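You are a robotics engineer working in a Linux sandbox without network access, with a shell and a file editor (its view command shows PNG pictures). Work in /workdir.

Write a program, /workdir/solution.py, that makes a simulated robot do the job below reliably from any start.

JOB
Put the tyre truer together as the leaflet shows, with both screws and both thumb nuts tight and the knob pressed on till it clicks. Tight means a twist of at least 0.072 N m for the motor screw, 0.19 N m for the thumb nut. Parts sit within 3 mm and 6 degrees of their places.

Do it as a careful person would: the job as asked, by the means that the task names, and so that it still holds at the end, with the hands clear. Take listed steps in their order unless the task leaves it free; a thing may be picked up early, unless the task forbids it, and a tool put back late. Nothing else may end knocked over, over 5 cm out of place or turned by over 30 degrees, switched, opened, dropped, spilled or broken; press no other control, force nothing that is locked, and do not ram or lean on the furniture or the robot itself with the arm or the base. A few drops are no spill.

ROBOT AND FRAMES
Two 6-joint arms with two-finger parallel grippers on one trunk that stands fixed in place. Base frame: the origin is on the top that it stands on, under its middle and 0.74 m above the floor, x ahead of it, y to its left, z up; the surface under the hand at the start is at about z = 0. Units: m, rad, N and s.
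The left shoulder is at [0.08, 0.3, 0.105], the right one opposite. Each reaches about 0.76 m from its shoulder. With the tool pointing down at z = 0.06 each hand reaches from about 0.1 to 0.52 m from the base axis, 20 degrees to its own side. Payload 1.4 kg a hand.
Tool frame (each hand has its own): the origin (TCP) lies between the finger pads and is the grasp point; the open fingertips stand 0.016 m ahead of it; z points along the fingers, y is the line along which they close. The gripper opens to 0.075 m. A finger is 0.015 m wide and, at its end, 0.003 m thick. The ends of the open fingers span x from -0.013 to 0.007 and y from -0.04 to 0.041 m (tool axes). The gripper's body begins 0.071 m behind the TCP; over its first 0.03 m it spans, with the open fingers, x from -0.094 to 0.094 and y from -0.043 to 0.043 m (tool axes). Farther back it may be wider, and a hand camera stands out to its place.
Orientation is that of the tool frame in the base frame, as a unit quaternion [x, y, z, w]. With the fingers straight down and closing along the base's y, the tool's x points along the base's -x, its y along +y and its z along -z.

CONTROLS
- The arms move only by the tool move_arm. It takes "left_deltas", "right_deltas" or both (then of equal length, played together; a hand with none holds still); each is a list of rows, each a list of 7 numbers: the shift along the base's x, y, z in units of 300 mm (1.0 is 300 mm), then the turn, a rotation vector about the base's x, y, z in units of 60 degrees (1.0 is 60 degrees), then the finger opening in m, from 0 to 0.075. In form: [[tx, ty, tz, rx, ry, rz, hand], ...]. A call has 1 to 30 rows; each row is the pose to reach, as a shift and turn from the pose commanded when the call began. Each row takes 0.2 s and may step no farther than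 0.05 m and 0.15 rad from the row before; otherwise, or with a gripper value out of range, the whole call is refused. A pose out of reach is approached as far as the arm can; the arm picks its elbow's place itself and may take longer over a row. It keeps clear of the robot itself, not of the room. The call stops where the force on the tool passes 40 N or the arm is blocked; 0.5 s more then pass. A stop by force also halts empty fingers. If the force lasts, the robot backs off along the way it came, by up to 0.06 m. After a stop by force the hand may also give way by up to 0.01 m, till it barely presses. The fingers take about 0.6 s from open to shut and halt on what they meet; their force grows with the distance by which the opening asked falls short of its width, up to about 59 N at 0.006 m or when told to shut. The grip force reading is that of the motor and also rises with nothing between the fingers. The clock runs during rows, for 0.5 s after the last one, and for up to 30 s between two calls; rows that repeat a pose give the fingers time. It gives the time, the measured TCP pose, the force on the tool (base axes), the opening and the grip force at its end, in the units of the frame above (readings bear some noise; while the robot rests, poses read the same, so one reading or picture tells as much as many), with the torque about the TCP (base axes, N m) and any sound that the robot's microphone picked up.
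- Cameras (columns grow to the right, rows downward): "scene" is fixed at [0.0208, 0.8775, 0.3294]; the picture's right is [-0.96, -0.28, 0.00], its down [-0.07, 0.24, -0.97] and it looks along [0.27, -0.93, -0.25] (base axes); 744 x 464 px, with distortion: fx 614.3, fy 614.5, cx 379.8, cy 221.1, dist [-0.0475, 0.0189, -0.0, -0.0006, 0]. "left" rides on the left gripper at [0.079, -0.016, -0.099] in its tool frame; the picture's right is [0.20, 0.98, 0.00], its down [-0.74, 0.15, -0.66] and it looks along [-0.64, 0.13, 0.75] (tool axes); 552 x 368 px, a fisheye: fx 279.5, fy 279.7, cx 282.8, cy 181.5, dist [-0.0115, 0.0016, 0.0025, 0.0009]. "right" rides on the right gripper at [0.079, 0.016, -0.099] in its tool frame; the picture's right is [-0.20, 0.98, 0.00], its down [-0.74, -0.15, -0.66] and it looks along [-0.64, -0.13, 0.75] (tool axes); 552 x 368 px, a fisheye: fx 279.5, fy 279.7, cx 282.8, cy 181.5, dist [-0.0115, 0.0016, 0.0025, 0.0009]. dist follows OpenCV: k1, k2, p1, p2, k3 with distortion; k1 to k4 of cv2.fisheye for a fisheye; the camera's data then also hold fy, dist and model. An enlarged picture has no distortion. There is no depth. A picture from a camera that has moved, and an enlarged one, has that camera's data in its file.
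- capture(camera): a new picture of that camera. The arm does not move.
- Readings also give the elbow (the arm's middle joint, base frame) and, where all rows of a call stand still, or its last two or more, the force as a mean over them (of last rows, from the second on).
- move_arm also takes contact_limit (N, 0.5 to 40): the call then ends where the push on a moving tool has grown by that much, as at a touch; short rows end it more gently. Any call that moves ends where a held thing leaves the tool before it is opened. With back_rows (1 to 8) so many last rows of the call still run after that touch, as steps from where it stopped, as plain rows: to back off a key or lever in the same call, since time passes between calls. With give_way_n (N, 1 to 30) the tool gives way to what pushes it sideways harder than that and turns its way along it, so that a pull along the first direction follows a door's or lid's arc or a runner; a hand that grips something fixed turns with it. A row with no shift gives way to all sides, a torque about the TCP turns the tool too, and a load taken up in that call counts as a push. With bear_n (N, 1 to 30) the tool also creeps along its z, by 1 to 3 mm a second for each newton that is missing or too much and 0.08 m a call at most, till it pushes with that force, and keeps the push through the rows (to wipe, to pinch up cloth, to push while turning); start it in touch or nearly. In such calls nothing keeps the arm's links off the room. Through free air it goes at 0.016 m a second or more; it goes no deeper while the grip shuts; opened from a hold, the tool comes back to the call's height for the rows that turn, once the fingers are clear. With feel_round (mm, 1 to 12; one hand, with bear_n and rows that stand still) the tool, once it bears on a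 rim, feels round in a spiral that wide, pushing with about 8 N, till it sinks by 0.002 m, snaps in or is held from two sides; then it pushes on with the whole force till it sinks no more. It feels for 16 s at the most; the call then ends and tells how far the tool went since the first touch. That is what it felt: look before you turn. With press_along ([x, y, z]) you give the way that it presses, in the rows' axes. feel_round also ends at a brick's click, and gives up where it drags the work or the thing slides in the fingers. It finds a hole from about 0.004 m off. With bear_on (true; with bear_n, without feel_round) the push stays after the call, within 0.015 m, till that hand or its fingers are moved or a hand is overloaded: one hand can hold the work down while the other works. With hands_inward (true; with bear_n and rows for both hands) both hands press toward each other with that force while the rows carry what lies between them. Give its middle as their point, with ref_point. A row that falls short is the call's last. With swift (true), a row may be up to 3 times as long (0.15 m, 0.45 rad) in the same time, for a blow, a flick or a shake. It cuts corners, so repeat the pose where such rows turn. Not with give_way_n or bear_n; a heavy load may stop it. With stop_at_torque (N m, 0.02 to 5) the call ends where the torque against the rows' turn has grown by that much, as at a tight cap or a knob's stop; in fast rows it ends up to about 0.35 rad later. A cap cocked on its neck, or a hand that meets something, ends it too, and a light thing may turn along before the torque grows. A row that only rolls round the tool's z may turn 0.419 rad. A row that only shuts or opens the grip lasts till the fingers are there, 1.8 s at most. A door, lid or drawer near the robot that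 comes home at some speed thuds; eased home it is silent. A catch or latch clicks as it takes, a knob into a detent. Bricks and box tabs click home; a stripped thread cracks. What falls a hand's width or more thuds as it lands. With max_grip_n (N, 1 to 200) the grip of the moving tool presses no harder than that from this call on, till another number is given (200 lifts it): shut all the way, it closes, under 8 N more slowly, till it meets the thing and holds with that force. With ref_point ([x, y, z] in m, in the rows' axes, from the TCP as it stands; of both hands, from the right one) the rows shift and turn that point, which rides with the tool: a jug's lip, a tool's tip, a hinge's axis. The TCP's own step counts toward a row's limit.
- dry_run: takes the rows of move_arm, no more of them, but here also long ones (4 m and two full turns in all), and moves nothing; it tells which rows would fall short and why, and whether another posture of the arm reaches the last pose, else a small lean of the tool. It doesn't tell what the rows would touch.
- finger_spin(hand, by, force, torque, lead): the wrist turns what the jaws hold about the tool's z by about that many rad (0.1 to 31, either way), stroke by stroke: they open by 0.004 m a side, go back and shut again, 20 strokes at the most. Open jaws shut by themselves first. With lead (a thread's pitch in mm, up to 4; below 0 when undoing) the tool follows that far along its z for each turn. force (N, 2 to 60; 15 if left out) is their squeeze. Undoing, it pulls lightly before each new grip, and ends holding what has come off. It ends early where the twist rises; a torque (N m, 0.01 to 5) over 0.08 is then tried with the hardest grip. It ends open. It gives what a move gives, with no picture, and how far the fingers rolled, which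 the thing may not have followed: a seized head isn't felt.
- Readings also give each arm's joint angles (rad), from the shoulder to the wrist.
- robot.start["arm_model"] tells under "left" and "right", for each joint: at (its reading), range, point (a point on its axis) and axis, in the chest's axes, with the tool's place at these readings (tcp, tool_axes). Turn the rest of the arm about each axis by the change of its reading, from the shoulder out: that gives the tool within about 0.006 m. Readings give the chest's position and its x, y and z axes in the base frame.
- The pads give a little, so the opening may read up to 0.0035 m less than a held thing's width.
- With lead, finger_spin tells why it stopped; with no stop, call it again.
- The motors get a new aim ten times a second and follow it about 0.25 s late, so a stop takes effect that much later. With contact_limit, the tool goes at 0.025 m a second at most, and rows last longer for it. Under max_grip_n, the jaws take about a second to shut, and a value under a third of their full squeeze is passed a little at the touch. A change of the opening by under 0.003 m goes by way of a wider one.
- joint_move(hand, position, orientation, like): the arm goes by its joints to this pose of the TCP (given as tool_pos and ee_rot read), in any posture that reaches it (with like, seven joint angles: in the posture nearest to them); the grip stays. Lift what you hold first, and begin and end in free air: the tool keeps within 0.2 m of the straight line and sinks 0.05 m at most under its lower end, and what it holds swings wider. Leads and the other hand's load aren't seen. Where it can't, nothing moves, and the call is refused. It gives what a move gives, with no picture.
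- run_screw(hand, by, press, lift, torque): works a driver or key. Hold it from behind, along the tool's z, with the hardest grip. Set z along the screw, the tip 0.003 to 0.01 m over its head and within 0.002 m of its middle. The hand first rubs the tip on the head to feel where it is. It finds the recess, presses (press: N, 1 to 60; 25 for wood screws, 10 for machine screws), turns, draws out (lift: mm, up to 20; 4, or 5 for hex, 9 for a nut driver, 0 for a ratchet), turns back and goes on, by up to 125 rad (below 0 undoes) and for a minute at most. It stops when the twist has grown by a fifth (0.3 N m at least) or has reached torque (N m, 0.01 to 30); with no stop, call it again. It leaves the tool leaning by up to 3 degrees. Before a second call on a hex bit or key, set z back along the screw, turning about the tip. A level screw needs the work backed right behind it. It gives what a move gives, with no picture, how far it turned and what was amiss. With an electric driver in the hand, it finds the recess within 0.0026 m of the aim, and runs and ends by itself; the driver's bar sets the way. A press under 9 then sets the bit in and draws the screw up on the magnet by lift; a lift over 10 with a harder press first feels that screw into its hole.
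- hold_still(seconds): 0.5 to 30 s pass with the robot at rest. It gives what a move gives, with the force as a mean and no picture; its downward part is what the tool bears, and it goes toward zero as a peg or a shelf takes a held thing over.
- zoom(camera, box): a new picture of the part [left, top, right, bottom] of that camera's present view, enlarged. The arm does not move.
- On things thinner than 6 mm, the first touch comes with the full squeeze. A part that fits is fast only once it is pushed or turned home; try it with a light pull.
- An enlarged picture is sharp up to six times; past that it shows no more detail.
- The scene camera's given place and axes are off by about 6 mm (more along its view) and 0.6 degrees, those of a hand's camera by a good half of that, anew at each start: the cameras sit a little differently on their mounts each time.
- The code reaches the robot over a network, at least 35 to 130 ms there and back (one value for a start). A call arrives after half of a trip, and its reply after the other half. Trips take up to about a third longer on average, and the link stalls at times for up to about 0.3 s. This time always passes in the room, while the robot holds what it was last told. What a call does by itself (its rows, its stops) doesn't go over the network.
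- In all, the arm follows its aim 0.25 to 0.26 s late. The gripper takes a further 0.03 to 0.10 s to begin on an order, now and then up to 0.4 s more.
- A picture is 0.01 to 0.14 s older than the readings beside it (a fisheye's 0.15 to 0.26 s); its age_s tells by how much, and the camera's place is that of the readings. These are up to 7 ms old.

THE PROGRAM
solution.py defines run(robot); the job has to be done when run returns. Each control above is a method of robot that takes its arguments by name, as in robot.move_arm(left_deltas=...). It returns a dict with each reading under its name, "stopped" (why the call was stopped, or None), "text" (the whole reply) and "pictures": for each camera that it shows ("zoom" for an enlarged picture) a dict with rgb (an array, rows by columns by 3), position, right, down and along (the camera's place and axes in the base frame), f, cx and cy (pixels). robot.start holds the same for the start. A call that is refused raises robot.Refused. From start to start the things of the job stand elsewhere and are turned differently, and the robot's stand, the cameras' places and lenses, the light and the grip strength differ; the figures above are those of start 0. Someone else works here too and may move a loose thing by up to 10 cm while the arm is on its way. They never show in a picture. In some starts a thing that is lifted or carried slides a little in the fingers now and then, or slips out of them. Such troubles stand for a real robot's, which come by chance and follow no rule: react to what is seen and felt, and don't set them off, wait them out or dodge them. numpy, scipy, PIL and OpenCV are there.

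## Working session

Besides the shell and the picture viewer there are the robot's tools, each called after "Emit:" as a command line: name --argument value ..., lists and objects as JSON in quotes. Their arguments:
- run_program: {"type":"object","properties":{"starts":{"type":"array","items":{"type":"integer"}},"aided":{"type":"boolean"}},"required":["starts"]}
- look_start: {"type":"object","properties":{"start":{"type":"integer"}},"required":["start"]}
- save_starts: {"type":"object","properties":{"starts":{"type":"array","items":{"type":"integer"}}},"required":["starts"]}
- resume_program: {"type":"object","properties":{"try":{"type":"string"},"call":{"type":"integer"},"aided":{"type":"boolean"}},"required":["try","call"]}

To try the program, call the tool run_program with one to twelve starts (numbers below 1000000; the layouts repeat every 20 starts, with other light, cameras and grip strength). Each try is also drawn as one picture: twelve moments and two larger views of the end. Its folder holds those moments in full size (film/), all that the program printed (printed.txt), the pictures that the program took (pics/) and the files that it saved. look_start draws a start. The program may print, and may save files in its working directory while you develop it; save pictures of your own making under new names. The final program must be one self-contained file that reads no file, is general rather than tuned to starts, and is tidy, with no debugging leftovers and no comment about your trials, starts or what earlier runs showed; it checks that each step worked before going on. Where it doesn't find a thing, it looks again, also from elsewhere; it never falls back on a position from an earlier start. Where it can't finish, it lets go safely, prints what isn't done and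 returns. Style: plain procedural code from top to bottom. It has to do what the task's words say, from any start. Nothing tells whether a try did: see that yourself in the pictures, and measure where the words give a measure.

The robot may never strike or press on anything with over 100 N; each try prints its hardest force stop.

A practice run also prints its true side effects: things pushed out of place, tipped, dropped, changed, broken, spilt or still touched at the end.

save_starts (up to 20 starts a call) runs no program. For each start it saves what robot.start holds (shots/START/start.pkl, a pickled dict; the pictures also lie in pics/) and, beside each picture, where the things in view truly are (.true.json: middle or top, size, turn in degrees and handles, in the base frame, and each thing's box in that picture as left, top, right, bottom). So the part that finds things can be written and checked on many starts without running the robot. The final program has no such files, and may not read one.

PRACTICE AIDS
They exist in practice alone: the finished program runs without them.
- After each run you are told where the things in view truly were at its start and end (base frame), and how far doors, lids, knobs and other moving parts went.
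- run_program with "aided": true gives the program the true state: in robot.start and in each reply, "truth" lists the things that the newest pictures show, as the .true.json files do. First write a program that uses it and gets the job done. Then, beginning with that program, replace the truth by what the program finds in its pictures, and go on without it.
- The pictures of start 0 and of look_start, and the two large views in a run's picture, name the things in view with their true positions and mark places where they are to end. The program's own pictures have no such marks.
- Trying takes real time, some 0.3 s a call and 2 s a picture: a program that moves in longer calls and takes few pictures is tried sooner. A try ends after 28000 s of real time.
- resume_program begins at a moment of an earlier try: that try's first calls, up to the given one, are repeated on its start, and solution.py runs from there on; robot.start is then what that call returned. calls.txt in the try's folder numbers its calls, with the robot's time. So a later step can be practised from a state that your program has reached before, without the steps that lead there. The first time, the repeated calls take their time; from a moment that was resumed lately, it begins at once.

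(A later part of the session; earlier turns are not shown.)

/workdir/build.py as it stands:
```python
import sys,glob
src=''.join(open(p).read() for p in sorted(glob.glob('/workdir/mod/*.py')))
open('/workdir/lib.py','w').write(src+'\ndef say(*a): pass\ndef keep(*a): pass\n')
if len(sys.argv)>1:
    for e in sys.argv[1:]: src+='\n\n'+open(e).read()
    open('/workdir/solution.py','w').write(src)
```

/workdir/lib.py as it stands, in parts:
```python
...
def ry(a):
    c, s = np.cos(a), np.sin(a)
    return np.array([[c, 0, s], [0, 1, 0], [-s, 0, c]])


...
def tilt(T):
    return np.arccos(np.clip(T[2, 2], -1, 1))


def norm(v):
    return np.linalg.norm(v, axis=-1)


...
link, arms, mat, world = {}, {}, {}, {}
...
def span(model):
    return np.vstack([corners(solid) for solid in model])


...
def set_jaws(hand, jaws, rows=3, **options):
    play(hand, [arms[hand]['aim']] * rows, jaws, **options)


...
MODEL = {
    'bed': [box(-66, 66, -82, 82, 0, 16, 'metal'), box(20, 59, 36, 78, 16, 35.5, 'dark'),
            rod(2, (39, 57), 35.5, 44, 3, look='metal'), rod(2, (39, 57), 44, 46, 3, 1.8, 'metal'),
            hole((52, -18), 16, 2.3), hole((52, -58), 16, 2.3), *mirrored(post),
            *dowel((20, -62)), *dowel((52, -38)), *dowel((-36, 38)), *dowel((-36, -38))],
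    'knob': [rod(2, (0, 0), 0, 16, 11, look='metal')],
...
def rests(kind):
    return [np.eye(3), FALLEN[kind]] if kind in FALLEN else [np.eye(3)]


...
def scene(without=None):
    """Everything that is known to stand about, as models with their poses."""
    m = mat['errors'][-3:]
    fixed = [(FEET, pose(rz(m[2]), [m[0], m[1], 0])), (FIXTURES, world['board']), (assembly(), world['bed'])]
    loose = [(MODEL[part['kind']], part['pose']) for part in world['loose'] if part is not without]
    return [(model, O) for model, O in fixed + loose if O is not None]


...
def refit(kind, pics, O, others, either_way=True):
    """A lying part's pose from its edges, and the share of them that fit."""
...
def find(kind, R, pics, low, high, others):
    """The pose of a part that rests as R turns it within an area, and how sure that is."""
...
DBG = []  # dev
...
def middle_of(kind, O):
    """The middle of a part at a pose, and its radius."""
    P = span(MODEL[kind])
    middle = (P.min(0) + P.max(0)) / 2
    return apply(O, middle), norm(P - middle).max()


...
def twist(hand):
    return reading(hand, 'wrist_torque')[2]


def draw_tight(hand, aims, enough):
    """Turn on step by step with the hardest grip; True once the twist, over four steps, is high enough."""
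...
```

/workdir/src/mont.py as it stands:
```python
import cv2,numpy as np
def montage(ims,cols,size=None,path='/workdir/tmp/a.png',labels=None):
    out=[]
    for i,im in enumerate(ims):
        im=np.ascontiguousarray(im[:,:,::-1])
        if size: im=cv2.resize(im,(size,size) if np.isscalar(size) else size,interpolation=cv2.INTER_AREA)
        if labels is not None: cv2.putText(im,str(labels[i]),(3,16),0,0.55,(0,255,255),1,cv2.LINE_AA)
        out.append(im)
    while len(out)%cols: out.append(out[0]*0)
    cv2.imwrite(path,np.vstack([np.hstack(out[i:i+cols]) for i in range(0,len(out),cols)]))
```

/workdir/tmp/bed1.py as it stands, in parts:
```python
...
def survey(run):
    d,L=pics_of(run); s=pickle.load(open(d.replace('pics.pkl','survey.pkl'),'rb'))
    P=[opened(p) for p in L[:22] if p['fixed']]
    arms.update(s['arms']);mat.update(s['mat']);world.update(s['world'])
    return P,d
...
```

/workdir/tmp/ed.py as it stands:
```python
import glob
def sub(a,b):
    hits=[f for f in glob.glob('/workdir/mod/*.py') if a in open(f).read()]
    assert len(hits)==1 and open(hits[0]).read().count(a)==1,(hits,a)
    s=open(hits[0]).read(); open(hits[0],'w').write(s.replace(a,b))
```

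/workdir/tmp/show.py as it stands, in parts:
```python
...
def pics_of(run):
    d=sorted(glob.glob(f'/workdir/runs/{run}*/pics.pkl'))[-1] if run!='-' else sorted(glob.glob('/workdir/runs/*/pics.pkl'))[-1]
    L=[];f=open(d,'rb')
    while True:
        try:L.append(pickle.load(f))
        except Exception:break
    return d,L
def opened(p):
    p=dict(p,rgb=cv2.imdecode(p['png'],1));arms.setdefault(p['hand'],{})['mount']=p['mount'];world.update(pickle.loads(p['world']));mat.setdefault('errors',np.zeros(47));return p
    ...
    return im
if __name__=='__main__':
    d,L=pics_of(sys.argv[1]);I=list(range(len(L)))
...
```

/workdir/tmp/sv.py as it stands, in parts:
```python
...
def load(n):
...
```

```bash
cd /workdir; for d in runs/037_start{0,1,2,3,5} runs/038_start{0,1,2,3,5}; do echo == $d; grep -E "DROP|^[0-9]+ T " $d/log.txt | cut -c1-150; awk '/CHECKPOINT survey/{f=1} f&&/found/' $d/log.txt | cut -c1-100; done
```

```text
== runs/037_start0
235 DROP knob row 13 of 29 at [304.39 206.56 102.83] None
237 DROP knob row 1 of 3 at [337.  200.  102.2] None
238 DROP knob row 1 of 3 at [338.  199.8 102.3] None
239 DROP knob row 1 of 3 at [338.  199.7 102.3] None
240 DROP knob row 1 of 3 at [338.  199.7 102.3] None
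242 DROP knob row 2 of 3 at [338.  199.6 102.3] None
244 DROP knob row 1 of 3 at [338.  199.6 102.4] None
245 DROP knob row 1 of 3 at [338.  199.5 102.4] None
246 DROP knob row 1 of 3 at [338.  199.5 102.4] None
246 DROP knob row 2 of 3 at [338.  199.4 102.4] None
248 DROP knob row 1 of 3 at [338.3 199.6 102.4] None
249 DROP knob row 1 of 3 at [338.3 199.8 102.4] None
250 DROP knob row 1 of 3 at [338.3 199.5 102.4] None
251 DROP knob row 1 of 3 at [338.3 199.6 102.4] None
253 DROP knob row 1 of 3 at [338.3 199.5 102.4] None
254 DROP knob row 1 of 3 at [338.3 199.5 102.4] None
255 DROP knob row 1 of 3 at [338.2 199.3 102.4] None
256 DROP knob row 1 of 3 at [338.4 199.6 102.4] None
257 DROP knob row 1 of 3 at [338.2 199.4 102.4] None
259 DROP knob row 1 of 3 at [338.3 199.5 102.4] None
260 DROP knob row 1 of 3 at [338.2 199.3 102.5] None
261 DROP knob row 1 of 3 at [338.3 199.4 102.5] None
262 DROP knob row 1 of 3 at [338.3 199.4 102.5] None
263 DROP knob row 1 of 3 at [338.3 199.4 102.5] None
266 DROP knob row 1 of 3 at [338.3 199.5 102.5] None
267 DROP knob row 1 of 3 at [338.2 199.3 102.5] None
268 DROP knob row 2 of 3 at [338.2 199.3 102.5] None
269 DROP knob row 2 of 3 at [338.2 199.3 102.5] None
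270 DROP knob row 1 of 3 at [338.5 199.5 102.5] None
272 DROP knob row 1 of 3 at [338.3 199.3 102.5] None
273 DROP knob row 1 of 3 at [338.4 199.3 102.5] None
274 DROP knob row 1 of 3 at [338.4 199.3 102.5] None
275 DROP knob row 1 of 3 at [338.4 199.3 102.5] None
276 DROP knob row 1 of 3 at [338.4 199.3 102.5] None
278 DROP knob row 1 of 3 at [338.4 199.3 102.5] None
279 DROP knob row 1 of 3 at [338.4 199.3 102.5] None
280 DROP knob row 1 of 3 at [338.1 199.1 102.6] None
281 DROP knob row 2 of 3 at [338.  199.1 102.6] None
282 DROP knob row 2 of 3 at [338.  199.1 102.6] None
283 DROP knob row 1 of 3 at [338.  199.1 102.6] None
285 DROP knob row 1 of 3 at [338.  199.1 102.6] None
286 DROP knob row 1 of 3 at [338.  199.  102.6] None
287 DROP knob row 1 of 3 at [338.  199.  102.7] None
288 DROP knob row 1 of 3 at [338.  199.  102.7] None
289 DROP knob row 1 of 3 at [338.1 199.3 102.7] None
291 DROP knob row 2 of 3 at [338.  199.1 102.7] None
293 DROP knob row 1 of 3 at [338.1 199.3 102.7] None
294 DROP knob row 1 of 3 at [338.  199.  102.7] None
295 DROP knob row 1 of 3 at [338.1 199.3 102.7] None
297 DROP knob row 1 of 3 at [338.2 199.4 102.7] None
298 DROP knob row 1 of 3 at [338.  199.1 102.7] None
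299 DROP knob row 1 of 3 at [338.1 199.3 102.7] None
300 DROP knob row 1 of 3 at [338.2 199.4 102.7] None
301 DROP knob row 1 of 3 at [338.  199.  102.7] None
302 DROP knob row 1 of 3 at [338.1 199.3 102.7] None
303 DROP knob row 1 of 3 at [338.2 199.3 102.7] None
304 DROP knob row 1 of 3 at [338.  199.  102.7] None
306 DROP knob row 1 of 3 at [338.1 199.3 102.7] None
307 DROP knob row 1 of 3 at [338.2 199.3 102.7] None
309 DROP knob row 1 of 3 at [338.2 199.3 102.7] None
310 DROP knob row 1 of 3 at [338.2 199.3 102.7] None
311 DROP knob row 1 of 3 at [338.2 199.3 102.7] None
312 DROP knob row 1 of 3 at [338.2 199.3 102.7] None
313 DROP knob row 1 of 3 at [338.2 199.3 102.7] None
314 DROP knob row 1 of 3 at [338.2 199.3 102.7] None
315 DROP knob row 1 of 3 at [338.2 199.3 102.7] None
317 DROP knob row 1 of 3 at [338.  199.  102.7] None
318 DROP knob row 2 of 3 at [338.1 199.2 102.7] None
319 DROP knob row 1 of 3 at [338.2 199.3 102.7] None
320 DROP knob row 1 of 3 at [338.2 199.3 102.7] None
322 DROP knob row 1 of 3 at [338.2 199.3 102.7] None
323 DROP knob row 2 of 3 at [338.2 199.3 102.7] None
324 DROP knob row 1 of 3 at [338.2 199.3 102.8] None
326 DROP knob row 2 of 3 at [338.2 199.3 102.8] None
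327 DROP knob row 1 of 3 at [338.2 199.3 102.8] None
328 DROP knob row 1 of 3 at [338.2 199.3 102.8] None
329 DROP knob row 1 of 3 at [338.2 199.3 102.8] None
330 DROP knob row 2 of 3 at [338.2 199.3 102.8] None
331 DROP knob row 2 of 3 at [338.2 199.3 102.8] None
332 DROP knob row 1 of 3 at [338.2 199.3 102.8] None
333 DROP knob row 1 of 3 at [338.1 199.1 102.8] None
335 DROP knob row 1 of 3 at [338.2 199.2 102.8] None
336 DROP knob row 1 of 3 at [338.2 199.3 102.8] None
338 DROP knob row 1 of 3 at [338.2 199.3 102.8] None
339 DROP knob row 1 of 3 at [338.2 199.3 102.8] None
340 DROP knob row 1 of 3 at [338.2 199.3 102.8] None
341 DROP knob row 1 of 3 at [338.2 199.3 102.8] None
342 DROP knob row 2 of 3 at [337.9 198.8 102.8] None
343 DROP knob row 1 of 3 at [338.1 199.1 102.8] None
345 DROP knob row 1 of 3 at [338.1 199.2 102.8] None
346 DROP knob row 2 of 3 at [338.1 199.2 102.8] None
347 DROP knob row 2 of 3 at [338.1 199.2 102.8] None
348 DROP knob row 1 of 3 at [338.1 199.2 102.8] None
349 DROP knob row 1 of 3 at [338.1 199.2 102.8] None
351 DROP knob row 2 of 3 at [338.1 199.2 102.8] None
352 DROP knob row 2 of 3 at [338.1 199.2 102.8] None
353 DROP knob row 1 of 3 at [338.1 199.2 102.8] None
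354 DROP knob row 2 of 3 at [338.1 199.2 102.8] None
355 DROP knob row 2 of 3 at [338.1 199.2 102.8] None
356 DROP knob row 1 of 3 at [338.2 199.2 102.8] None
358 DROP knob row 1 of 3 at [338.2 199.2 102.8] None
359 DROP knob row 1 of 3 at [338.2 199.2 102.8] None
360 DROP knob row 1 of 3 at [338.2 199.2 102.8] None
361 DROP knob row 2 of 3 at [338.2 199.2 102.8] None
362 DROP knob row 1 of 3 at [338.2 199.2 102.8] None
363 DROP knob row 1 of 3 at [337.6 198.8 102.8] None
364 DROP knob row 1 of 3 at [337.8 198.9 102.8] None
366 DROP knob row 2 of 3 at [337.8 198.9 102.8] None
367 DROP knob row 1 of 3 at [337.8 199.  102.8] None
369 DROP knob row 1 of 3 at [337.8 199.  102.8] None
370 DROP knob row 1 of 3 at [337.8 199.  102.8] None
371 DROP knob row 1 of 3 at [337.8 199.  102.8] None
372 DROP knob row 1 of 3 at [337.8 199.  102.8] None
373 DROP knob row 1 of 3 at [337.8 199.  102.8] None
374 DROP knob row 1 of 3 at [337.8 199.  102.8] None
376 DROP knob row 1 of 3 at [337.8 199.  102.8] None
378 DROP knob row 2 of 3 at [337.8 199.  102.8] None
379 DROP knob row 1 of 3 at [337.8 199.  102.8] None
380 DROP knob row 1 of 3 at [337.8 199.  102.8] None
381 DROP knob row 1 of 3 at [337.8 199.  102.8] None
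382 DROP knob row 1 of 3 at [337.8 199.  102.8] None
383 DROP knob row 1 of 3 at [337.8 199.  102.8] None
384 DROP knob row 2 of 3 at [338.  198.9 102.8] None
385 DROP knob row 1 of 3 at [338.  198.9 102.8] None
386 DROP knob row 1 of 3 at [338.  198.9 102.8] None
387 DROP knob row 1 of 3 at [338.  198.9 102.8] None
388 DROP knob row 1 of 3 at [338.  198.9 102.8] None
389 DROP knob row 1 of 3 at [338.  198.9 102.8] None
391 DROP knob row 1 of 3 at [338.  198.9 102.8] None
392 DROP knob row 1 of 3 at [338.  198.9 102.8] None
393 DROP knob row 1 of 3 at [338.  198.9 102.8] None
394 DROP knob row 1 of 3 at [338.  198.9 102.8] None
395 DROP knob row 1 of 3 at [338.1 198.8 102.8] None
396 DROP knob row 1 of 3 at [337.8 199.  102.8] None
397 DROP knob row 1 of 3 at [337.9 199.2 102.8] None
398 DROP knob row 1 of 3 at [337.9 199.3 102.8] None
399 DROP knob row 1 of 3 at [337.9 199.3 102.8] None
401 DROP knob row 1 of 3 at [337.9 199.3 102.8] None
402 DROP knob row 2 of 3 at [337.9 199.3 102.8] None
403 DROP knob row 1 of 3 at [337.9 199.2 102.8] None
404 DROP knob row 1 of 3 at [337.9 199.2 102.8] None
405 DROP knob row 1 of 3 at [337.9 199.2 102.8] None
406 DROP knob row 1 of 3 at [337.9 199.2 102.8] None
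408 DROP knob row 1 of 3 at [337.9 199.2 102.8] None
409 DROP knob row 1 of 3 at [337.9 199.2 102.8] None
410 DROP knob row 2 of 3 at [337.9 199.2 102.8] None
411 DROP knob row 1 of 3 at [337.9 199.2 102.8] None
412 DROP knob row 1 of 3 at [337.9 199.2 102.8] None
414 DROP knob row 1 of 3 at [338.  199.2 102.8] None
415 DROP knob row 1 of 3 at [338.  199.2 102.8] None
416 DROP knob row 1 of 3 at [338.  199.2 102.8] None
418 DROP knob row 1 of 3 at [338.1 199.2 102.8] None
419 DROP knob row 1 of 3 at [338.1 199.2 102.8] None
420 DROP knob row 1 of 3 at [338.1 199.2 102.8] None
421 DROP knob row 1 of 3 at [338.1 199.2 102.8] None
422 DROP knob row 1 of 3 at [338.1 199.2 102.8] None
423 DROP knob row 2 of 3 at [338.1 199.2 102.8] None
425 DROP knob row 1 of 3 at [338.1 199.2 102.8] None
426 DROP knob row 1 of 3 at [338.1 199.2 102.8] None
427 DROP knob row 1 of 3 at [338.1 199.2 102.8] None
429 DROP knob row 1 of 3 at [338.1 199.2 102.8] None
430 DROP knob row 1 of 3 at [338.1 198.8 102.8] None
431 DROP knob row 1 of 3 at [338.2 199.  102.8] None
433 DROP knob row 2 of 3 at [338.2 199.1 102.8] None
434 DROP knob row 1 of 3 at [338.2 199.1 102.8] None
435 DROP knob row 1 of 3 at [338.2 199.1 102.8] None
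436 DROP knob row 1 of 3 at [338.2 199.1 102.8] None
437 DROP knob row 1 of 3 at [338.2 199.1 102.8] None
438 DROP knob row 1 of 3 at [338.2 199.1 102.8] None
439 DROP knob row 1 of 3 at [338.2 199.1 102.8] None
440 DROP knob row 1 of 3 at [338.2 199.1 102.8] None
442 DROP knob row 2 of 3 at [338.2 199.1 102.8] None
444 DROP knob row 1 of 3 at [338.2 199.1 102.8] None
445 DROP knob row 1 of 3 at [338.2 199.1 102.8] None
446 DROP knob row 1 of 3 at [338.2 199.1 102.8] None
447 DROP knob row 1 of 3 at [338.2 199.1 102.8] None
448 DROP knob row 1 of 3 at [338.3 198.7 102.8] None
449 DROP knob row 2 of 3 at [337.9 198.9 102.8] None
450 DROP knob row 2 of 3 at [338.  198.8 102.9] None
451 DROP knob row 1 of 3 at [338.1 198.8 102.8] None
452 DROP knob row 1 of 3 at [338.1 198.8 102.8] None
453 DROP knob row 1 of 3 at [338.1 198.8 102.8] None
454 DROP knob row 1 of 3 at [338.1 198.8 102.8] None
455 DROP knob row 1 of 3 at [338.1 198.8 102.8] None
456 DROP knob row 1 of 3 at [338.1 198.8 102.8] None
458 DROP knob row 1 of 3 at [338.1 198.8 102.8] None
458 DROP knob row 1 of 3 at [338.1 198.8 102.8] None
459 DROP knob row 2 of 3 at [338.2 198.7 102.8] None
460 DROP knob row 1 of 3 at [338.2 198.7 102.8] None
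461 DROP knob row 1 of 3 at [338.2 198.7 102.8] None
465 DROP knob row 1 of 3 at [338.2 198.7 102.8] None
466 DROP knob row 1 of 3 at [338.2 198.7 102.8] None
467 DROP knob row 1 of 3 at [338.2 198.7 102.8] None
467 DROP knob row 1 of 3 at [338.2 198.7 102.8] None
468 DROP knob row 2 of 3 at [338.2 198.7 102.8] None
469 DROP knob row 1 of 3 at [338.2 198.7 102.8] None
470 DROP knob row 1 of 3 at [338.2 198.7 102.8] None
471 DROP knob row 1 of 3 at [338.3 198.7 102.8] None
472 DROP knob row 2 of 3 at [338.4 198.6 102.8] None
474 DROP knob row 1 of 3 at [338.  198.8 102.2] None
475 DROP knob row 1 of 3 at [338.  198.8 102.2] None
476 DROP knob row 1 of 3 at [338.  198.8 102.2] None
477 DROP knob row 1 of 3 at [338.  198.8 102.2] None
478 DROP knob row 1 of 3 at [338.  198.8 102.2] None
479 DROP knob row 1 of 3 at [338.  198.8 102.2] None
479 DROP knob row 1 of 3 at [338.  198.8 102.2] None
481 DROP knob row 2 of 3 at [338.  198.8 102.2] None
482 DROP knob row 1 of 3 at [338.  198.8 102.2] None
483 DROP knob row 1 of 3 at [338.  198.8 102.2] None
484 DROP knob row 1 of 3 at [338.  198.8 102.2] None
485 DROP knob row 1 of 3 at [338.  198.8 102.2] None
486 DROP knob row 1 of 3 at [338.  198.8 102.2] None
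487 DROP knob row 1 of 3 at [338.  198.8 102.2] None
488 DROP knob row 1 of 3 at [338.  198.8 102.2] None
490 DROP knob row 1 of 3 at [338.  198.8 102.3] None
491 DROP knob row 1 of 3 at [338.  198.8 102.3] None
492 DROP knob row 1 of 3 at [338.  198.8 102.3] None
493 DROP knob row 1 of 3 at [338.  198.8 102.3] None
494 DROP knob row 2 of 3 at [338.  198.8 102.3] None
495 DROP knob row 1 of 3 at [338.  198.8 102.3] None
496 DROP knob row 2 of 3 at [338.  198.8 102.3] None
497 DROP knob row 1 of 3 at [338.  198.8 102.3] None
498 DROP knob row 1 of 3 at [338.  198.8 102.3] None
499 DROP knob row 1 of 3 at [338.  198.8 102.3] None
500 DROP knob row 1 of 3 at [338.  198.8 102.3] None
501 DROP knob row 1 of 3 at [338.  198.8 102.3] None
502 DROP knob row 1 of 3 at [338.  198.8 102.3] None
503 DROP knob row 1 of 3 at [338.  198.8 102.3] None
504 DROP knob row 1 of 3 at [338.  198.8 102.3] None
505 DROP knob row 1 of 3 at [338.  198.8 102.3] None
506 DROP knob row 1 of 3 at [338.  198.8 102.3] None
508 DROP knob row 1 of 3 at [338.  198.8 102.3] None
508 DROP knob row 1 of 3 at [338.  198.8 102.3] None
509 DROP knob row 1 of 3 at [338.  198.8 102.3] None
510 DROP knob row 1 of 3 at [338.  198.8 102.3] None
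511 DROP knob row 1 of 3 at [338.  198.8 102.3] None
512 DROP knob row 1 of 3 at [338.  198.8 102.3] None
513 DROP knob row 1 of 3 at [338.  198.8 102.3] None
514 DROP knob row 1 of 3 at [338.  198.8 102.3] None
515 DROP knob row 2 of 3 at [338.  198.8 102.3] None
516 DROP knob row 1 of 3 at [338.  198.8 102.3] None
517 DROP knob row 2 of 3 at [338.  198.8 102.3] None
518 DROP knob row 1 of 3 at [338.  198.8 102.3] None
519 DROP knob row 1 of 3 at [338.  198.8 102.3] None
520 DROP knob row 1 of 3 at [338.  198.8 102.3] None
522 DROP knob row 1 of 3 at [338.1 198.8 102.3] None
523 DROP knob row 1 of 3 at [338.1 198.8 102.3] None
524 DROP knob row 2 of 3 at [338.1 198.8 102.3] None
524 DROP knob row 1 of 3 at [338.1 198.8 102.3] None
525 DROP knob row 1 of 3 at [338.1 198.8 102.3] None
526 DROP knob row 1 of 3 at [338.1 198.8 102.3] None
527 DROP knob row 1 of 3 at [338.1 198.8 102.3] None
528 DROP knob row 2 of 3 at [338.1 198.8 102.3] None
529 DROP knob row 1 of 3 at [338.1 198.8 102.4] None
530 DROP knob row 1 of 3 at [338.1 198.8 102.4] None
532 DROP knob row 1 of 3 at [338.1 198.8 102.4] None
533 DROP knob row 1 of 3 at [338.1 198.8 102.4] None
533 DROP knob row 1 of 3 at [338.1 198.8 102.4] None
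534 DROP knob row 1 of 3 at [338.1 198.8 102.4] None
535 DROP knob row 1 of 3 at [338.1 198.8 102.4] None
536 DROP knob row 1 of 3 at [338.1 198.8 102.4] None
538 DROP knob row 1 of 3 at [338.1 198.8 102.4] None
540 DROP knob row 1 of 3 at [338.1 198.8 102.4] None
540 DROP knob row 1 of 3 at [338.1 198.8 102.4] None
541 DROP knob row 1 of 3 at [338.1 198.8 102.4] None
542 DROP knob row 1 of 3 at [338.1 198.8 102.4] None
543 DROP knob row 1 of 3 at [338.1 198.8 102.4] None
544 DROP knob row 1 of 3 at [338.1 198.8 102.4] None
545 DROP knob row 1 of 3 at [338.1 198.8 102.4] None
546 DROP knob row 1 of 3 at [338.1 198.8 102.4] None
547 DROP knob row 1 of 3 at [338.1 198.8 102.4] None
548 DROP knob row 1 of 3 at [338.1 198.8 102.4] None
549 DROP knob row 1 of 3 at [338.1 198.8 102.4] None
550 DROP knob row 1 of 3 at [338.1 198.8 102.4] None
551 DROP knob row 1 of 3 at [338.1 198.8 102.4] None
552 DROP knob row 2 of 3 at [338.1 198.8 102.4] None
553 DROP knob row 1 of 3 at [338.1 198.8 102.4] None
554 DROP knob row 1 of 3 at [338.1 198.8 102.4] None
555 DROP knob row 2 of 3 at [338.1 198.8 102.4] None
556 DROP knob row 2 of 3 at [338.1 198.8 102.4] None
558 DROP knob row 1 of 3 at [338.1 198.8 102.4] None
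559 DROP knob row 1 of 3 at [338.1 198.8 102.4] None
560 DROP knob row 2 of 3 at [338.1 198.8 102.4] None
< truncated lines 285-2325 >
... knob row 1 of 3 at [384.4 186.4  97.1] None
624 DROP knob row 1 of 3 at [384.4 186.4  97.1] None
625 DROP knob row 1 of 3 at [384.4 186.4  97.1] None
626 DROP knob row 1 of 3 at [384.4 186.4  97.1] None
628 DROP knob row 1 of 3 at [384.4 186.4  97.1] None
629 DROP knob row 1 of 3 at [384.4 186.4  97.1] None
630 DROP knob row 1 of 3 at [384.4 186.4  97.1] None
631 DROP knob row 2 of 3 at [384.4 186.4  97.1] None
632 DROP knob row 1 of 3 at [384.4 186.4  97.1] None
633 DROP knob row 1 of 3 at [384.4 186.4  97.1] None
634 DROP knob row 1 of 3 at [384.4 186.4  97.1] None
635 DROP knob row 1 of 3 at [384.4 186.4  97.1] None
636 DROP knob row 1 of 3 at [384.4 186.4  97. ] None
637 DROP knob row 1 of 3 at [384.4 186.4  97. ] None
638 DROP knob row 1 of 3 at [384.4 186.4  97. ] None
639 DROP knob row 1 of 3 at [384.4 186.4  97. ] None
640 DROP knob row 1 of 3 at [384.4 186.4  97. ] None
641 DROP knob row 1 of 3 at [384.4 186.4  97. ] None
642 DROP knob row 2 of 3 at [384.4 186.4  97. ] None
643 DROP knob row 2 of 3 at [384.4 186.4  97. ] None
644 DROP knob row 1 of 3 at [384.4 186.4  97. ] None
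645 DROP knob row 1 of 3 at [384.4 186.4  97. ] None
646 DROP knob row 1 of 3 at [384.4 186.4  97. ] None
647 DROP knob row 1 of 3 at [384.4 186.4  97. ] None
648 DROP knob row 1 of 3 at [384.4 186.4  97. ] None
649 DROP knob row 1 of 3 at [384.4 186.4  97. ] None
650 DROP knob row 1 of 3 at [384.4 186.4  97. ] None
652 DROP knob row 2 of 3 at [384.4 186.4  97. ] None
653 DROP knob row 1 of 3 at [384.4 186.4  97. ] None
653 DROP knob row 1 of 3 at [384.4 186.4  97. ] None
655 DROP knob row 2 of 3 at [384.4 186.4  97. ] None
655 DROP knob row 1 of 3 at [384.4 186.4  97. ] None
656 DROP knob row 1 of 3 at [384.4 186.4  97. ] None
657 DROP knob row 1 of 3 at [384.3 186.4  97. ] None
658 DROP knob row 1 of 3 at [384.3 186.4  97. ] None
660 DROP knob row 1 of 3 at [384.3 186.4  97. ] None
661 DROP knob row 2 of 3 at [384.3 186.4  97. ] None
662 DROP knob row 1 of 3 at [384.3 186.4  97. ] None
663 DROP knob row 1 of 3 at [384.3 186.4  97. ] None
664 DROP knob row 1 of 3 at [384.3 186.5  97. ] None
665 DROP knob row 1 of 3 at [384.3 186.5  97. ] None
666 DROP knob row 1 of 3 at [384.3 186.5  97. ] None
667 DROP knob row 1 of 3 at [384.3 186.5  97. ] None
668 DROP knob row 1 of 3 at [384.2 186.4  97. ] None
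669 DROP knob row 1 of 3 at [384.2 186.2  97. ] None
670 DROP knob row 1 of 3 at [384.3 186.4  97.1] None
671 DROP knob row 1 of 3 at [384.3 186.3  97.1] None
672 DROP knob row 2 of 3 at [384.3 186.4  97.1] None
673 DROP knob row 1 of 3 at [384.3 186.4  97.1] None
674 DROP knob row 1 of 3 at [384.3 186.4  97.1] None
676 DROP knob row 1 of 3 at [384.3 186.4  97.1] None
678 DROP knob row 1 of 3 at [384.3 186.4  97.1] None
678 DROP knob row 1 of 3 at [384.3 186.4  97.1] None
679 DROP knob row 1 of 3 at [384.3 186.4  97.1] None
680 DROP knob row 1 of 3 at [384.3 186.4  97.1] None
681 DROP knob row 1 of 3 at [384.3 186.4  97.1] None
682 DROP knob row 1 of 3 at [384.3 186.4  97.1] None
683 DROP knob row 2 of 3 at [384.3 186.4  97.1] None
684 DROP knob row 1 of 3 at [384.3 186.4  97.1] None
685 DROP knob row 1 of 3 at [384.3 186.4  97.1] None
686 DROP knob row 1 of 3 at [384.3 186.4  97.1] None
687 DROP knob row 1 of 3 at [384.3 186.4  97.1] None
688 DROP knob row 1 of 3 at [384.3 186.4  97.1] None
689 DROP knob row 1 of 3 at [384.3 186.4  97.1] None
690 DROP knob row 1 of 3 at [384.3 186.4  97.1] None
691 DROP knob row 1 of 3 at [384.3 186.4  97.1] None
692 DROP knob row 1 of 3 at [384.3 186.4  97.1] None
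693 DROP knob row 1 of 3 at [384.3 186.4  97.1] None
695 DROP knob row 1 of 3 at [384.3 186.4  97.1] None
696 DROP knob row 2 of 3 at [384.3 186.4  97.1] None
697 DROP knob row 1 of 3 at [384.3 186.4  97.1] None
698 DROP knob row 1 of 3 at [384.3 186.4  97.1] None
699 DROP knob row 1 of 3 at [384.3 186.4  97.1] None
700 DROP knob row 1 of 3 at [384.3 186.4  97.1] None
701 DROP knob row 1 of 3 at [384.3 186.4  97.1] None
703 DROP knob row 1 of 3 at [384.3 186.4  97.1] None
704 DROP knob row 1 of 3 at [384.3 186.4  97.1] None
705 DROP knob row 1 of 3 at [384.3 186.4  97.1] None
705 DROP knob row 1 of 3 at [384.3 186.4  97.1] None
706 DROP knob row 1 of 3 at [384.3 186.4  97.1] None
707 DROP knob row 2 of 3 at [384.3 186.4  97.1] None
708 DROP knob row 1 of 3 at [384.3 186.4  97.1] None
709 DROP knob row 1 of 3 at [384.3 186.4  97.1] None
710 DROP knob row 2 of 3 at [384.3 186.4  97.1] None
711 DROP knob row 1 of 3 at [384.3 186.4  97.1] None
712 DROP knob row 1 of 3 at [384.3 186.4  97.1] None
713 DROP knob row 1 of 3 at [384.3 186.5  97.2] None
714 DROP knob row 1 of 3 at [384.4 186.4  97.2] None
715 DROP knob row 1 of 3 at [384.4 186.5  97.2] None
716 DROP knob row 1 of 3 at [384.3 186.3  97.2] None
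717 DROP knob row 1 of 3 at [384.4 186.4  97.2] None
718 DROP knob row 1 of 3 at [384.3 186.3  97.2] None
719 DROP knob row 1 of 3 at [384.5 186.6  97.2] None
720 DROP knob row 1 of 3 at [384.4 186.4  97.2] None
721 DROP knob row 1 of 3 at [384.5 186.6  97.3] None
722 DROP knob row 2 of 3 at [384.4 186.3  97.3] None
724 DROP knob row 1 of 3 at [384.5 186.5  97.3] None
725 DROP knob row 1 of 3 at [384.4 186.2  97.3] None
726 DROP knob row 1 of 3 at [384.5 186.5  97.3] None
726 DROP knob row 1 of 3 at [384.5 186.2  97.3] None
727 DROP knob row 1 of 3 at [384.6 186.6  97.3] None
728 DROP knob row 1 of 3 at [384.4 186.3  97.3] None
730 DROP knob row 1 of 3 at [384.6 186.6  97.3] None
732 DROP knob row 1 of 3 at [384.5 186.4  97.3] None
733 DROP knob row 2 of 3 at [384.4 186.1  97.3] None
734 DROP knob row 1 of 3 at [384.5 186.5  97.3] None
735 DROP knob row 1 of 3 at [384.4 186.1  97.3] None
736 DROP knob row 1 of 3 at [384.5 186.5  97.3] None
737 DROP knob row 1 of 3 at [384.5 186.6  97.3] None
738 DROP knob row 1 of 3 at [384.4 186.4  97.3] None
739 DROP knob row 1 of 3 at [384.5 186.5  97.3] None
740 DROP knob row 2 of 3 at [384.5 186.6  97.3] None
741 DROP knob row 1 of 3 at [384.4 186.3  97.3] None
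744 DROP knob row 1 of 3 at [384.5 186.5  97.3] None
745 DROP knob row 1 of 3 at [384.5 186.5  97.3] None
747 DROP knob row 1 of 3 at [384.5 186.5  97.3] None
748 DROP knob row 1 of 3 at [384.5 186.5  97.3] None
749 DROP knob row 1 of 3 at [384.5 186.5  97.3] None
750 DROP knob row 1 of 3 at [384.5 186.5  97.3] None
751 DROP knob row 1 of 3 at [384.5 186.5  97.3] None
752 DROP knob row 2 of 3 at [384.5 186.5  97.3] None
754 DROP knob row 1 of 3 at [384.5 186.5  97.3] None
755 DROP knob row 1 of 3 at [384.5 186.5  97.3] None
756 DROP knob row 1 of 3 at [384.5 186.5  97.3] None
758 DROP knob row 1 of 3 at [384.5 186.5  97.3] None
759 DROP knob row 2 of 3 at [384.5 186.5  97.3] None
760 DROP knob row 1 of 3 at [384.5 186.5  97.3] None
761 DROP knob row 1 of 3 at [384.5 186.5  97.3] None
762 DROP knob row 1 of 3 at [384.5 186.5  97.3] None
763 DROP knob row 1 of 3 at [384.5 186.5  97.3] None
764 DROP knob row 1 of 3 at [384.5 186.5  97.3] None
765 DROP knob row 1 of 3 at [384.5 186.5  97.3] None
767 DROP knob row 1 of 3 at [384.5 186.5  97.3] None
767 DROP knob row 1 of 3 at [384.5 186.5  97.3] None
769 DROP knob row 1 of 3 at [384.5 186.5  97.3] None
770 DROP knob row 1 of 3 at [384.5 186.5  97.3] None
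771 DROP knob row 1 of 3 at [384.5 186.5  97.3] None
772 DROP knob row 2 of 3 at [384.5 186.5  97.3] None
774 DROP knob row 1 of 3 at [384.5 186.5  97.3] None
775 DROP knob row 1 of 3 at 775 Traceback (most recent call last):
    say('DROP', load['part']['kind'], 'row', k, 'of', len(aims), 'at', aims[k - 1][:3, 3] * 1e3, link['reply'].get('heard'))
== runs/038_start0
240 DROP knob row 13 of 29 at [303.25 207.53 101.77] None
242 T the knob slipped in the fingers
266 DROP motor row 7 of 35 at [400.23 265.23 136.92] thud
268 T the motor slipped in the fingers
290 DROP screw row 1 of 10 at [462.68 157.52  43.03] None
291 T the screw slipped in the fingers
321 DROP screw row 1 of 19 at [286.81 352.94  36.89] None
322 T the screw slipped in the fingers
354 DROP spindle row 20 of 34 at [ 437.86 -105.26  143.27] None
355 T the spindle slipped in the fingers
381 DROP clamp row 16 of 24 at [292.26  97.73 124.9 ] None
382 T the clamp slipped in the fingers
408 DROP nut row 7 of 16 at [ 352.44 -212.88   80.26] None
409 T the nut slipped in the fingers
431 DROP nut row 7 of 13 at [446.26 -96.79  95.45] None
433 T the nut slipped in the fingers
455 DROP block row 8 of 21 at [ 272.35 -179.69  106.56] None
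456 T the block slipped in the fingers
548 found bed 0.76 [384.98  77.35   6.  ]
552 found motor 0.85 (array([385.59, 240.22,   6.  ]), 160, 0)
556 found block 0.72 (array([ 275.82, -174.48,    6.  ]), -25, 0)
559 found spindle 0.66 (array([ 437.74, -116.16,    5.68]), -26, 0)
565 found clamp 0.79 (array([289.71,  95.91,   6.09]), -122, 0)
567 found knob 0.76 (array([310.74, 205.3 ,  12.23]), 0, 0)
571 found nut 0.86 (array([ 363.78, -222.02,    6.  ]), 0, 0)
576 found nut 0.64 (array([ 489.33, -107.76,    6.  ]), 0, 0)
581 found screw 0.84 (array([469.78, 154.17,   6.  ]), 0, 0)
584 found screw 0.79 (array([295.95, 356.19,   6.  ]), 0, 0)
== runs/038_start1
239 DROP knob row 5 of 15 at [165.71 -82.38  98.11] None
240 T the knob slipped in the fingers
277 DROP motor row 16 of 23 at [188.61 -86.75 147.52] None
279 T the motor slipped in the fingers
309 DROP screw row 2 of 26 at [257.94 247.19  54.93] None
309 T the screw slipped in the fingers
344 DROP screw row 16 of 23 at [ 328.59 -152.65   95.49] None
345 T the screw slipped in the fingers
382 DROP spindle row 6 of 28 at [ 434.25 -344.35  126.85] None
383 T the spindle slipped in the fingers
390 T the clamp is not where it was
425 DROP nut row 6 of 19 at [222.32 -10.11  87.54] None
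425 T the nut slipped in the fingers
449 DROP nut row 15 of 25 at [ 343.94 -200.87   99.63] None
450 T the nut slipped in the fingers
472 DROP block row 5 of 19 at [ 222.03 -364.94  107.98] None
474 T the block slipped in the fingers
555 found bed 0.71 [331.23 -73.24   6.  ]
557 found motor 0.45 (array([ 213.63, -105.55,    6.  ]), -117, 0)
559 found block 0.89 (array([ 226.04, -360.74,    6.  ]), -66, 0)
561 found spindle 0.68 (array([ 437.85, -340.81,    5.73]), 174, 0)
567 found clamp 0.77 (array([ 426.18, -146.73,    6.  ]), -102, 0)
569 found knob 0.75 (array([169.07, -84.82,   6.51]), 0, 3)
579 found nut 0.88 (array([219.34,  -8.74,   6.  ]), 0, 0)
588 found nut 0.82 (array([ 349.09, -204.16,    6.  ]), 0, 0)
597 found screw 0.82 (array([263.06, 245.05,   6.  ]), 0, 0)
605 found screw 0.67 (array([ 329.73, -159.18,    8.3 ]), -93, 78)
== runs/038_start2
227 DROP knob row 7 of 37 at [289.47 253.91  99.02] None
229 T the knob slipped in the fingers
254 DROP motor row 5 of 26 at [457.58 139.87 112.34] None
255 T the motor slipped in the fingers
279 DROP screw row 7 of 12 at [462.83   2.21  87.33] None
279 T the screw slipped in the fingers
309 DROP screw row 1 of 22 at [278.01 -74.11  43.32] None
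310 T the screw slipped in the fingers
335 DROP spindle row 6 of 15 at [ 482.07 -152.88  123.46] None
337 T the spindle slipped in the fingers
368 DROP clamp row 13 of 24 at [ 302.83 -215.46  157.86] thud
369 T the clamp slipped in the fingers
394 DROP nut row 2 of 15 at [253.59  74.08  54.23] None
395 T the nut slipped in the fingers
419 DROP nut row 1 of 42 at [ 423.73 -415.33   32.95] None
420 T the nut slipped in the fingers
457 DROP block row 3 of 18 at [ 193.23 -150.61   95.2 ] None
458 T the block slipped in the fingers
558 found bed 0.76 [373.5  -35.15   6.  ]
561 found motor 0.83 (array([445.24, 161.27,   6.  ]), 45, 0)
566 found block 0.83 (array([ 185.69, -148.07,    4.92]), -146, 5)
569 found spindle 0.73 (array([ 481.53, -156.34,    5.85]), -87, 0)
573 found clamp 0.82 (array([ 293.42, -218.11,    6.  ]), -159, 0)
574 found knob 0.95 (array([282.6, 243.3,   6. ]), 0, 0)
578 found nut 0.93 (array([249.53,  68.96,   6.  ]), 0, 0)
581 found nut 0.89 (array([ 418.66, -431.8 ,    6.  ]), 0, 0)
584 found screw 0.87 (array([469.92,   9.19,   6.  ]), 0, 0)
586 found screw 0.8 (array([267.1 , -73.63,   6.  ]), 0, 0)
== runs/038_start3
238 DROP knob row 1 of 31 at [220.15 137.67  40.76] None
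239 T the knob slipped in the fingers
265 DROP motor row 2 of 15 at [267.93 212.74  69.83] None
266 T the motor slipped in the fingers
301 DROP screw row 10 of 17 at [418.66  16.58  97.51] None
303 T the screw slipped in the fingers
341 DROP screw row 6 of 14 at [503.51  76.51  85.56] None
341 T the screw slipped in the fingers
372 DROP spindle row 1 of 18 at [ 475.51 -250.18   53.07] None
373 T the spindle slipped in the fingers
399 DROP clamp row 4 of 13 at [ 267.54 -235.68   50.76] None
399 T the clamp slipped in the fingers
419 DROP nut row 3 of 11 at [502.12 -15.79  62.14] None
420 T the nut slipped in the fingers
447 DROP nut row 1 of 14 at [ 232.54 -139.71   38.23] None
447 T the nut slipped in the fingers
470 DROP block row 26 of 62 at [ 430.12 -221.96  150.45] None
471 T the block slipped in the fingers
563 found bed 0.76 [371.3  -24.85   6.  ]
566 found motor 0.83 (array([288.47, 232.89,   6.  ]), -28, 0)
571 found block 0.38 (array([ 427.68, -214.67,    7.4 ]), -177, 7)
582 found spindle 0.29 (array([211.55, 146.74,   5.45]), 66, 7)
588 found clamp 0.86 (array([ 266.01, -237.17,    6.  ]), -47, 0)
590 found knob 0.84 (array([212.76, 143.28,   6.  ]), 0, 0)
595 found nut 0.86 (array([494.46, -14.98,   6.  ]), 0, 0)
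601 found nut 0.82 (array([ 224.69, -137.92,    6.  ]), 0, 0)
606 found screw 0.82 (array([502.97,  84.12,   6.  ]), 0, 0)
611 found screw 0.46 (array([ 539.05, -231.29,    0.47]), -1, 25)
== runs/038_start5
241 DROP knob row 21 of 35 at [388.91 216.47  95.83] None
243 T the knob slipped in the fingers
269 DROP motor row 16 of 27 at [353.75 137.95 144.37] None
271 T the motor slipped in the fingers
295 DROP screw row 11 of 31 at [396.35  41.91  84.55] None
296 T the screw slipped in the fingers
324 DROP screw row 10 of 47 at [278.57 396.46 146.23] thud
326 T the screw slipped in the fingers
333 T the spindle is not where it was
364 DROP clamp row 1 of 22 at [ 256.58 -221.7    44.55] None
366 T the clamp slipped in the fingers
412 DROP nut row 4 of 15 at [ 158.8  -192.88   89.5 ] None
413 T the nut slipped in the fingers
435 DROP nut row 6 of 22 at [429.79 188.21 111.98] None
435 T the nut slipped in the fingers
460 DROP block row 1 of 18 at [423.91 -93.25  67.47] None
461 T the block slipped in the fingers
543 found bed 0.75 [328.19  72.19   6.  ]
544 found motor 0.29 (array([ 260.51, -217.59,    6.  ]), -116, 0)
545 found block 0.77 (array([424.18, -90.33,   5.52]), -121, 0)
547 found spindle 0.28 (array([372.99, 205.48,   4.16]), 119, 1)
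549 found clamp 0.88 (array([ 255.38, -219.98,    6.  ]), -116, 0)
550 found knob 0.71 (array([413.36, 247.03,   6.  ]), 0, 0)
553 found nut 0.86 (array([429.96, 188.34,   6.  ]), 0, 0)
556 found nut 0.83 (array([ 168.58, -183.29,    6.  ]), 0, 1)
561 found screw 0.71 (array([275.3 , 392.47,   8.3 ]), 81, 78)
570 found screw 0.71 (array([415.66,  41.66,   8.3 ]), 108, 78)
```

```bash
cd /workdir; cp -r mod mod_v5; cd tmp; python - <<'E'
from ed import sub
sub('''# The squeeze (N) for running a part down and the twist (N m) that ends a stroke; then, for drawing it tight,
# the angle of a step and the twist over that of free running that is enough.
TWIST = {'screw': (55, 0.1, 0.1, 0.11), 'nut': (30, 0.15, 0.035, 0.31)}''','''# For running a part down: the squeeze (N) and the twist (N m) that ends a stroke. For drawing it tight: the angle of
# a step, the twist that it needs, and by how much the steps' noisy readings must exceed that in sum.
TWIST = {'screw': (55, 0.1, 0.1, 0.08, 0.25), 'nut': (30, 0.15, 0.035, 0.2, 0.45)}''')
sub('''def draw_tight(hand, aims, enough):
    """Turn on step by step with the hardest grip; True once the twist, over four steps, is high enough."""
    set_jaws(hand, 0, 2, max_grip_n=200)
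    twists = []
''','''def draw_tight(hand, aims, needed, enough):
    """Turn on step by step with the hardest grip; True once the twist has stayed over the needed one for long enough."""
    set_jaws(hand, 0, 2, max_grip_n=200)
    surplus = 0.0
''')
sub('''        twists.append(twist(hand))
        if sum(twists[-4:]) / 4 > enough:
''','''        surplus = max(0.0, surplus + twist(hand) - needed)
        if surplus > enough:
''')
sub("squeeze, ending, step, enough = TWIST[kind]","squeeze, ending, step, needed, enough = TWIST[kind]")
sub("draw_tight(hand, aims, np.median(free) + enough)","draw_tight(hand, aims, np.median(free) + needed, enough)")
E
cd ..; python build.py; cd tmp; cat > rest1.py <<'E'
from show import *
import lib
def looks(run,kind):
    d,L=pics_of(run);out=[]
    for i,p in enumerate(L):
        if p['tag']=='look' and len(p['fits'][0][0])==len(MODEL[kind]) and np.allclose(span(p['fits'][0][0]),span(MODEL[kind])) if p['tag']=='look' and span(p['fits'][0][0]).shape==span(MODEL[kind]).shape else False: out.append((i,p))
    return d,out
if __name__=='__main__':
  for run in sys.argv[2:]:
    for kind in sys.argv[1].split(','):
        d,P=looks(run,kind);s=pickle.load(open(d.replace('pics.pkl','survey.pkl'),'rb'));arms.update(s['arms']);mat.update(s['mat']);last=-9
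        for i,p in P:
            first=i>last+1;last=i
            if not first:continue
            p=opened(p);O=p['fits'][0][1];part=min(world['loose'],key=lambda q:norm(q['pose'][:3,3]-O[:3,3]));others=scene(part);mid=middle_of(kind,O)[0][:2];out=[]
            out.append(f'{refit(kind,[p],O,others)[1]:.2f} tilt {np.degrees(tilt(O)):.0f}')
            for R in rests(kind)+[ry(np.pi)]:
                t=time.time();DBG.clear();F,sure=find(kind,R,[p],mid-0.012,mid+0.012,others)
                out.append(f'{sure:.2f} '+(str(np.round(max(DBG,key=lambda b:b[1]+b[2])[1:],2)) if DBG else '')+f' {time.time()-t:.1f}s')
            print(run,kind,i,' | '.join(out),flush=True)
E
python rest1.py nut,screw 036_start32 036_start33 036_start35 036_start36 038_start10 038_start9 038_start11 038_start12
```

```text
Traceback (most recent call last):
  File "/workdir/tmp/rest1.py", line 18, in <module>
    t=time.time();DBG.clear();F,sure=find(kind,R,[p],mid-0.012,mid+0.012,others)
      ^^^^
NameError: name 'time' is not defined. Did you forget to import 'time'?
```

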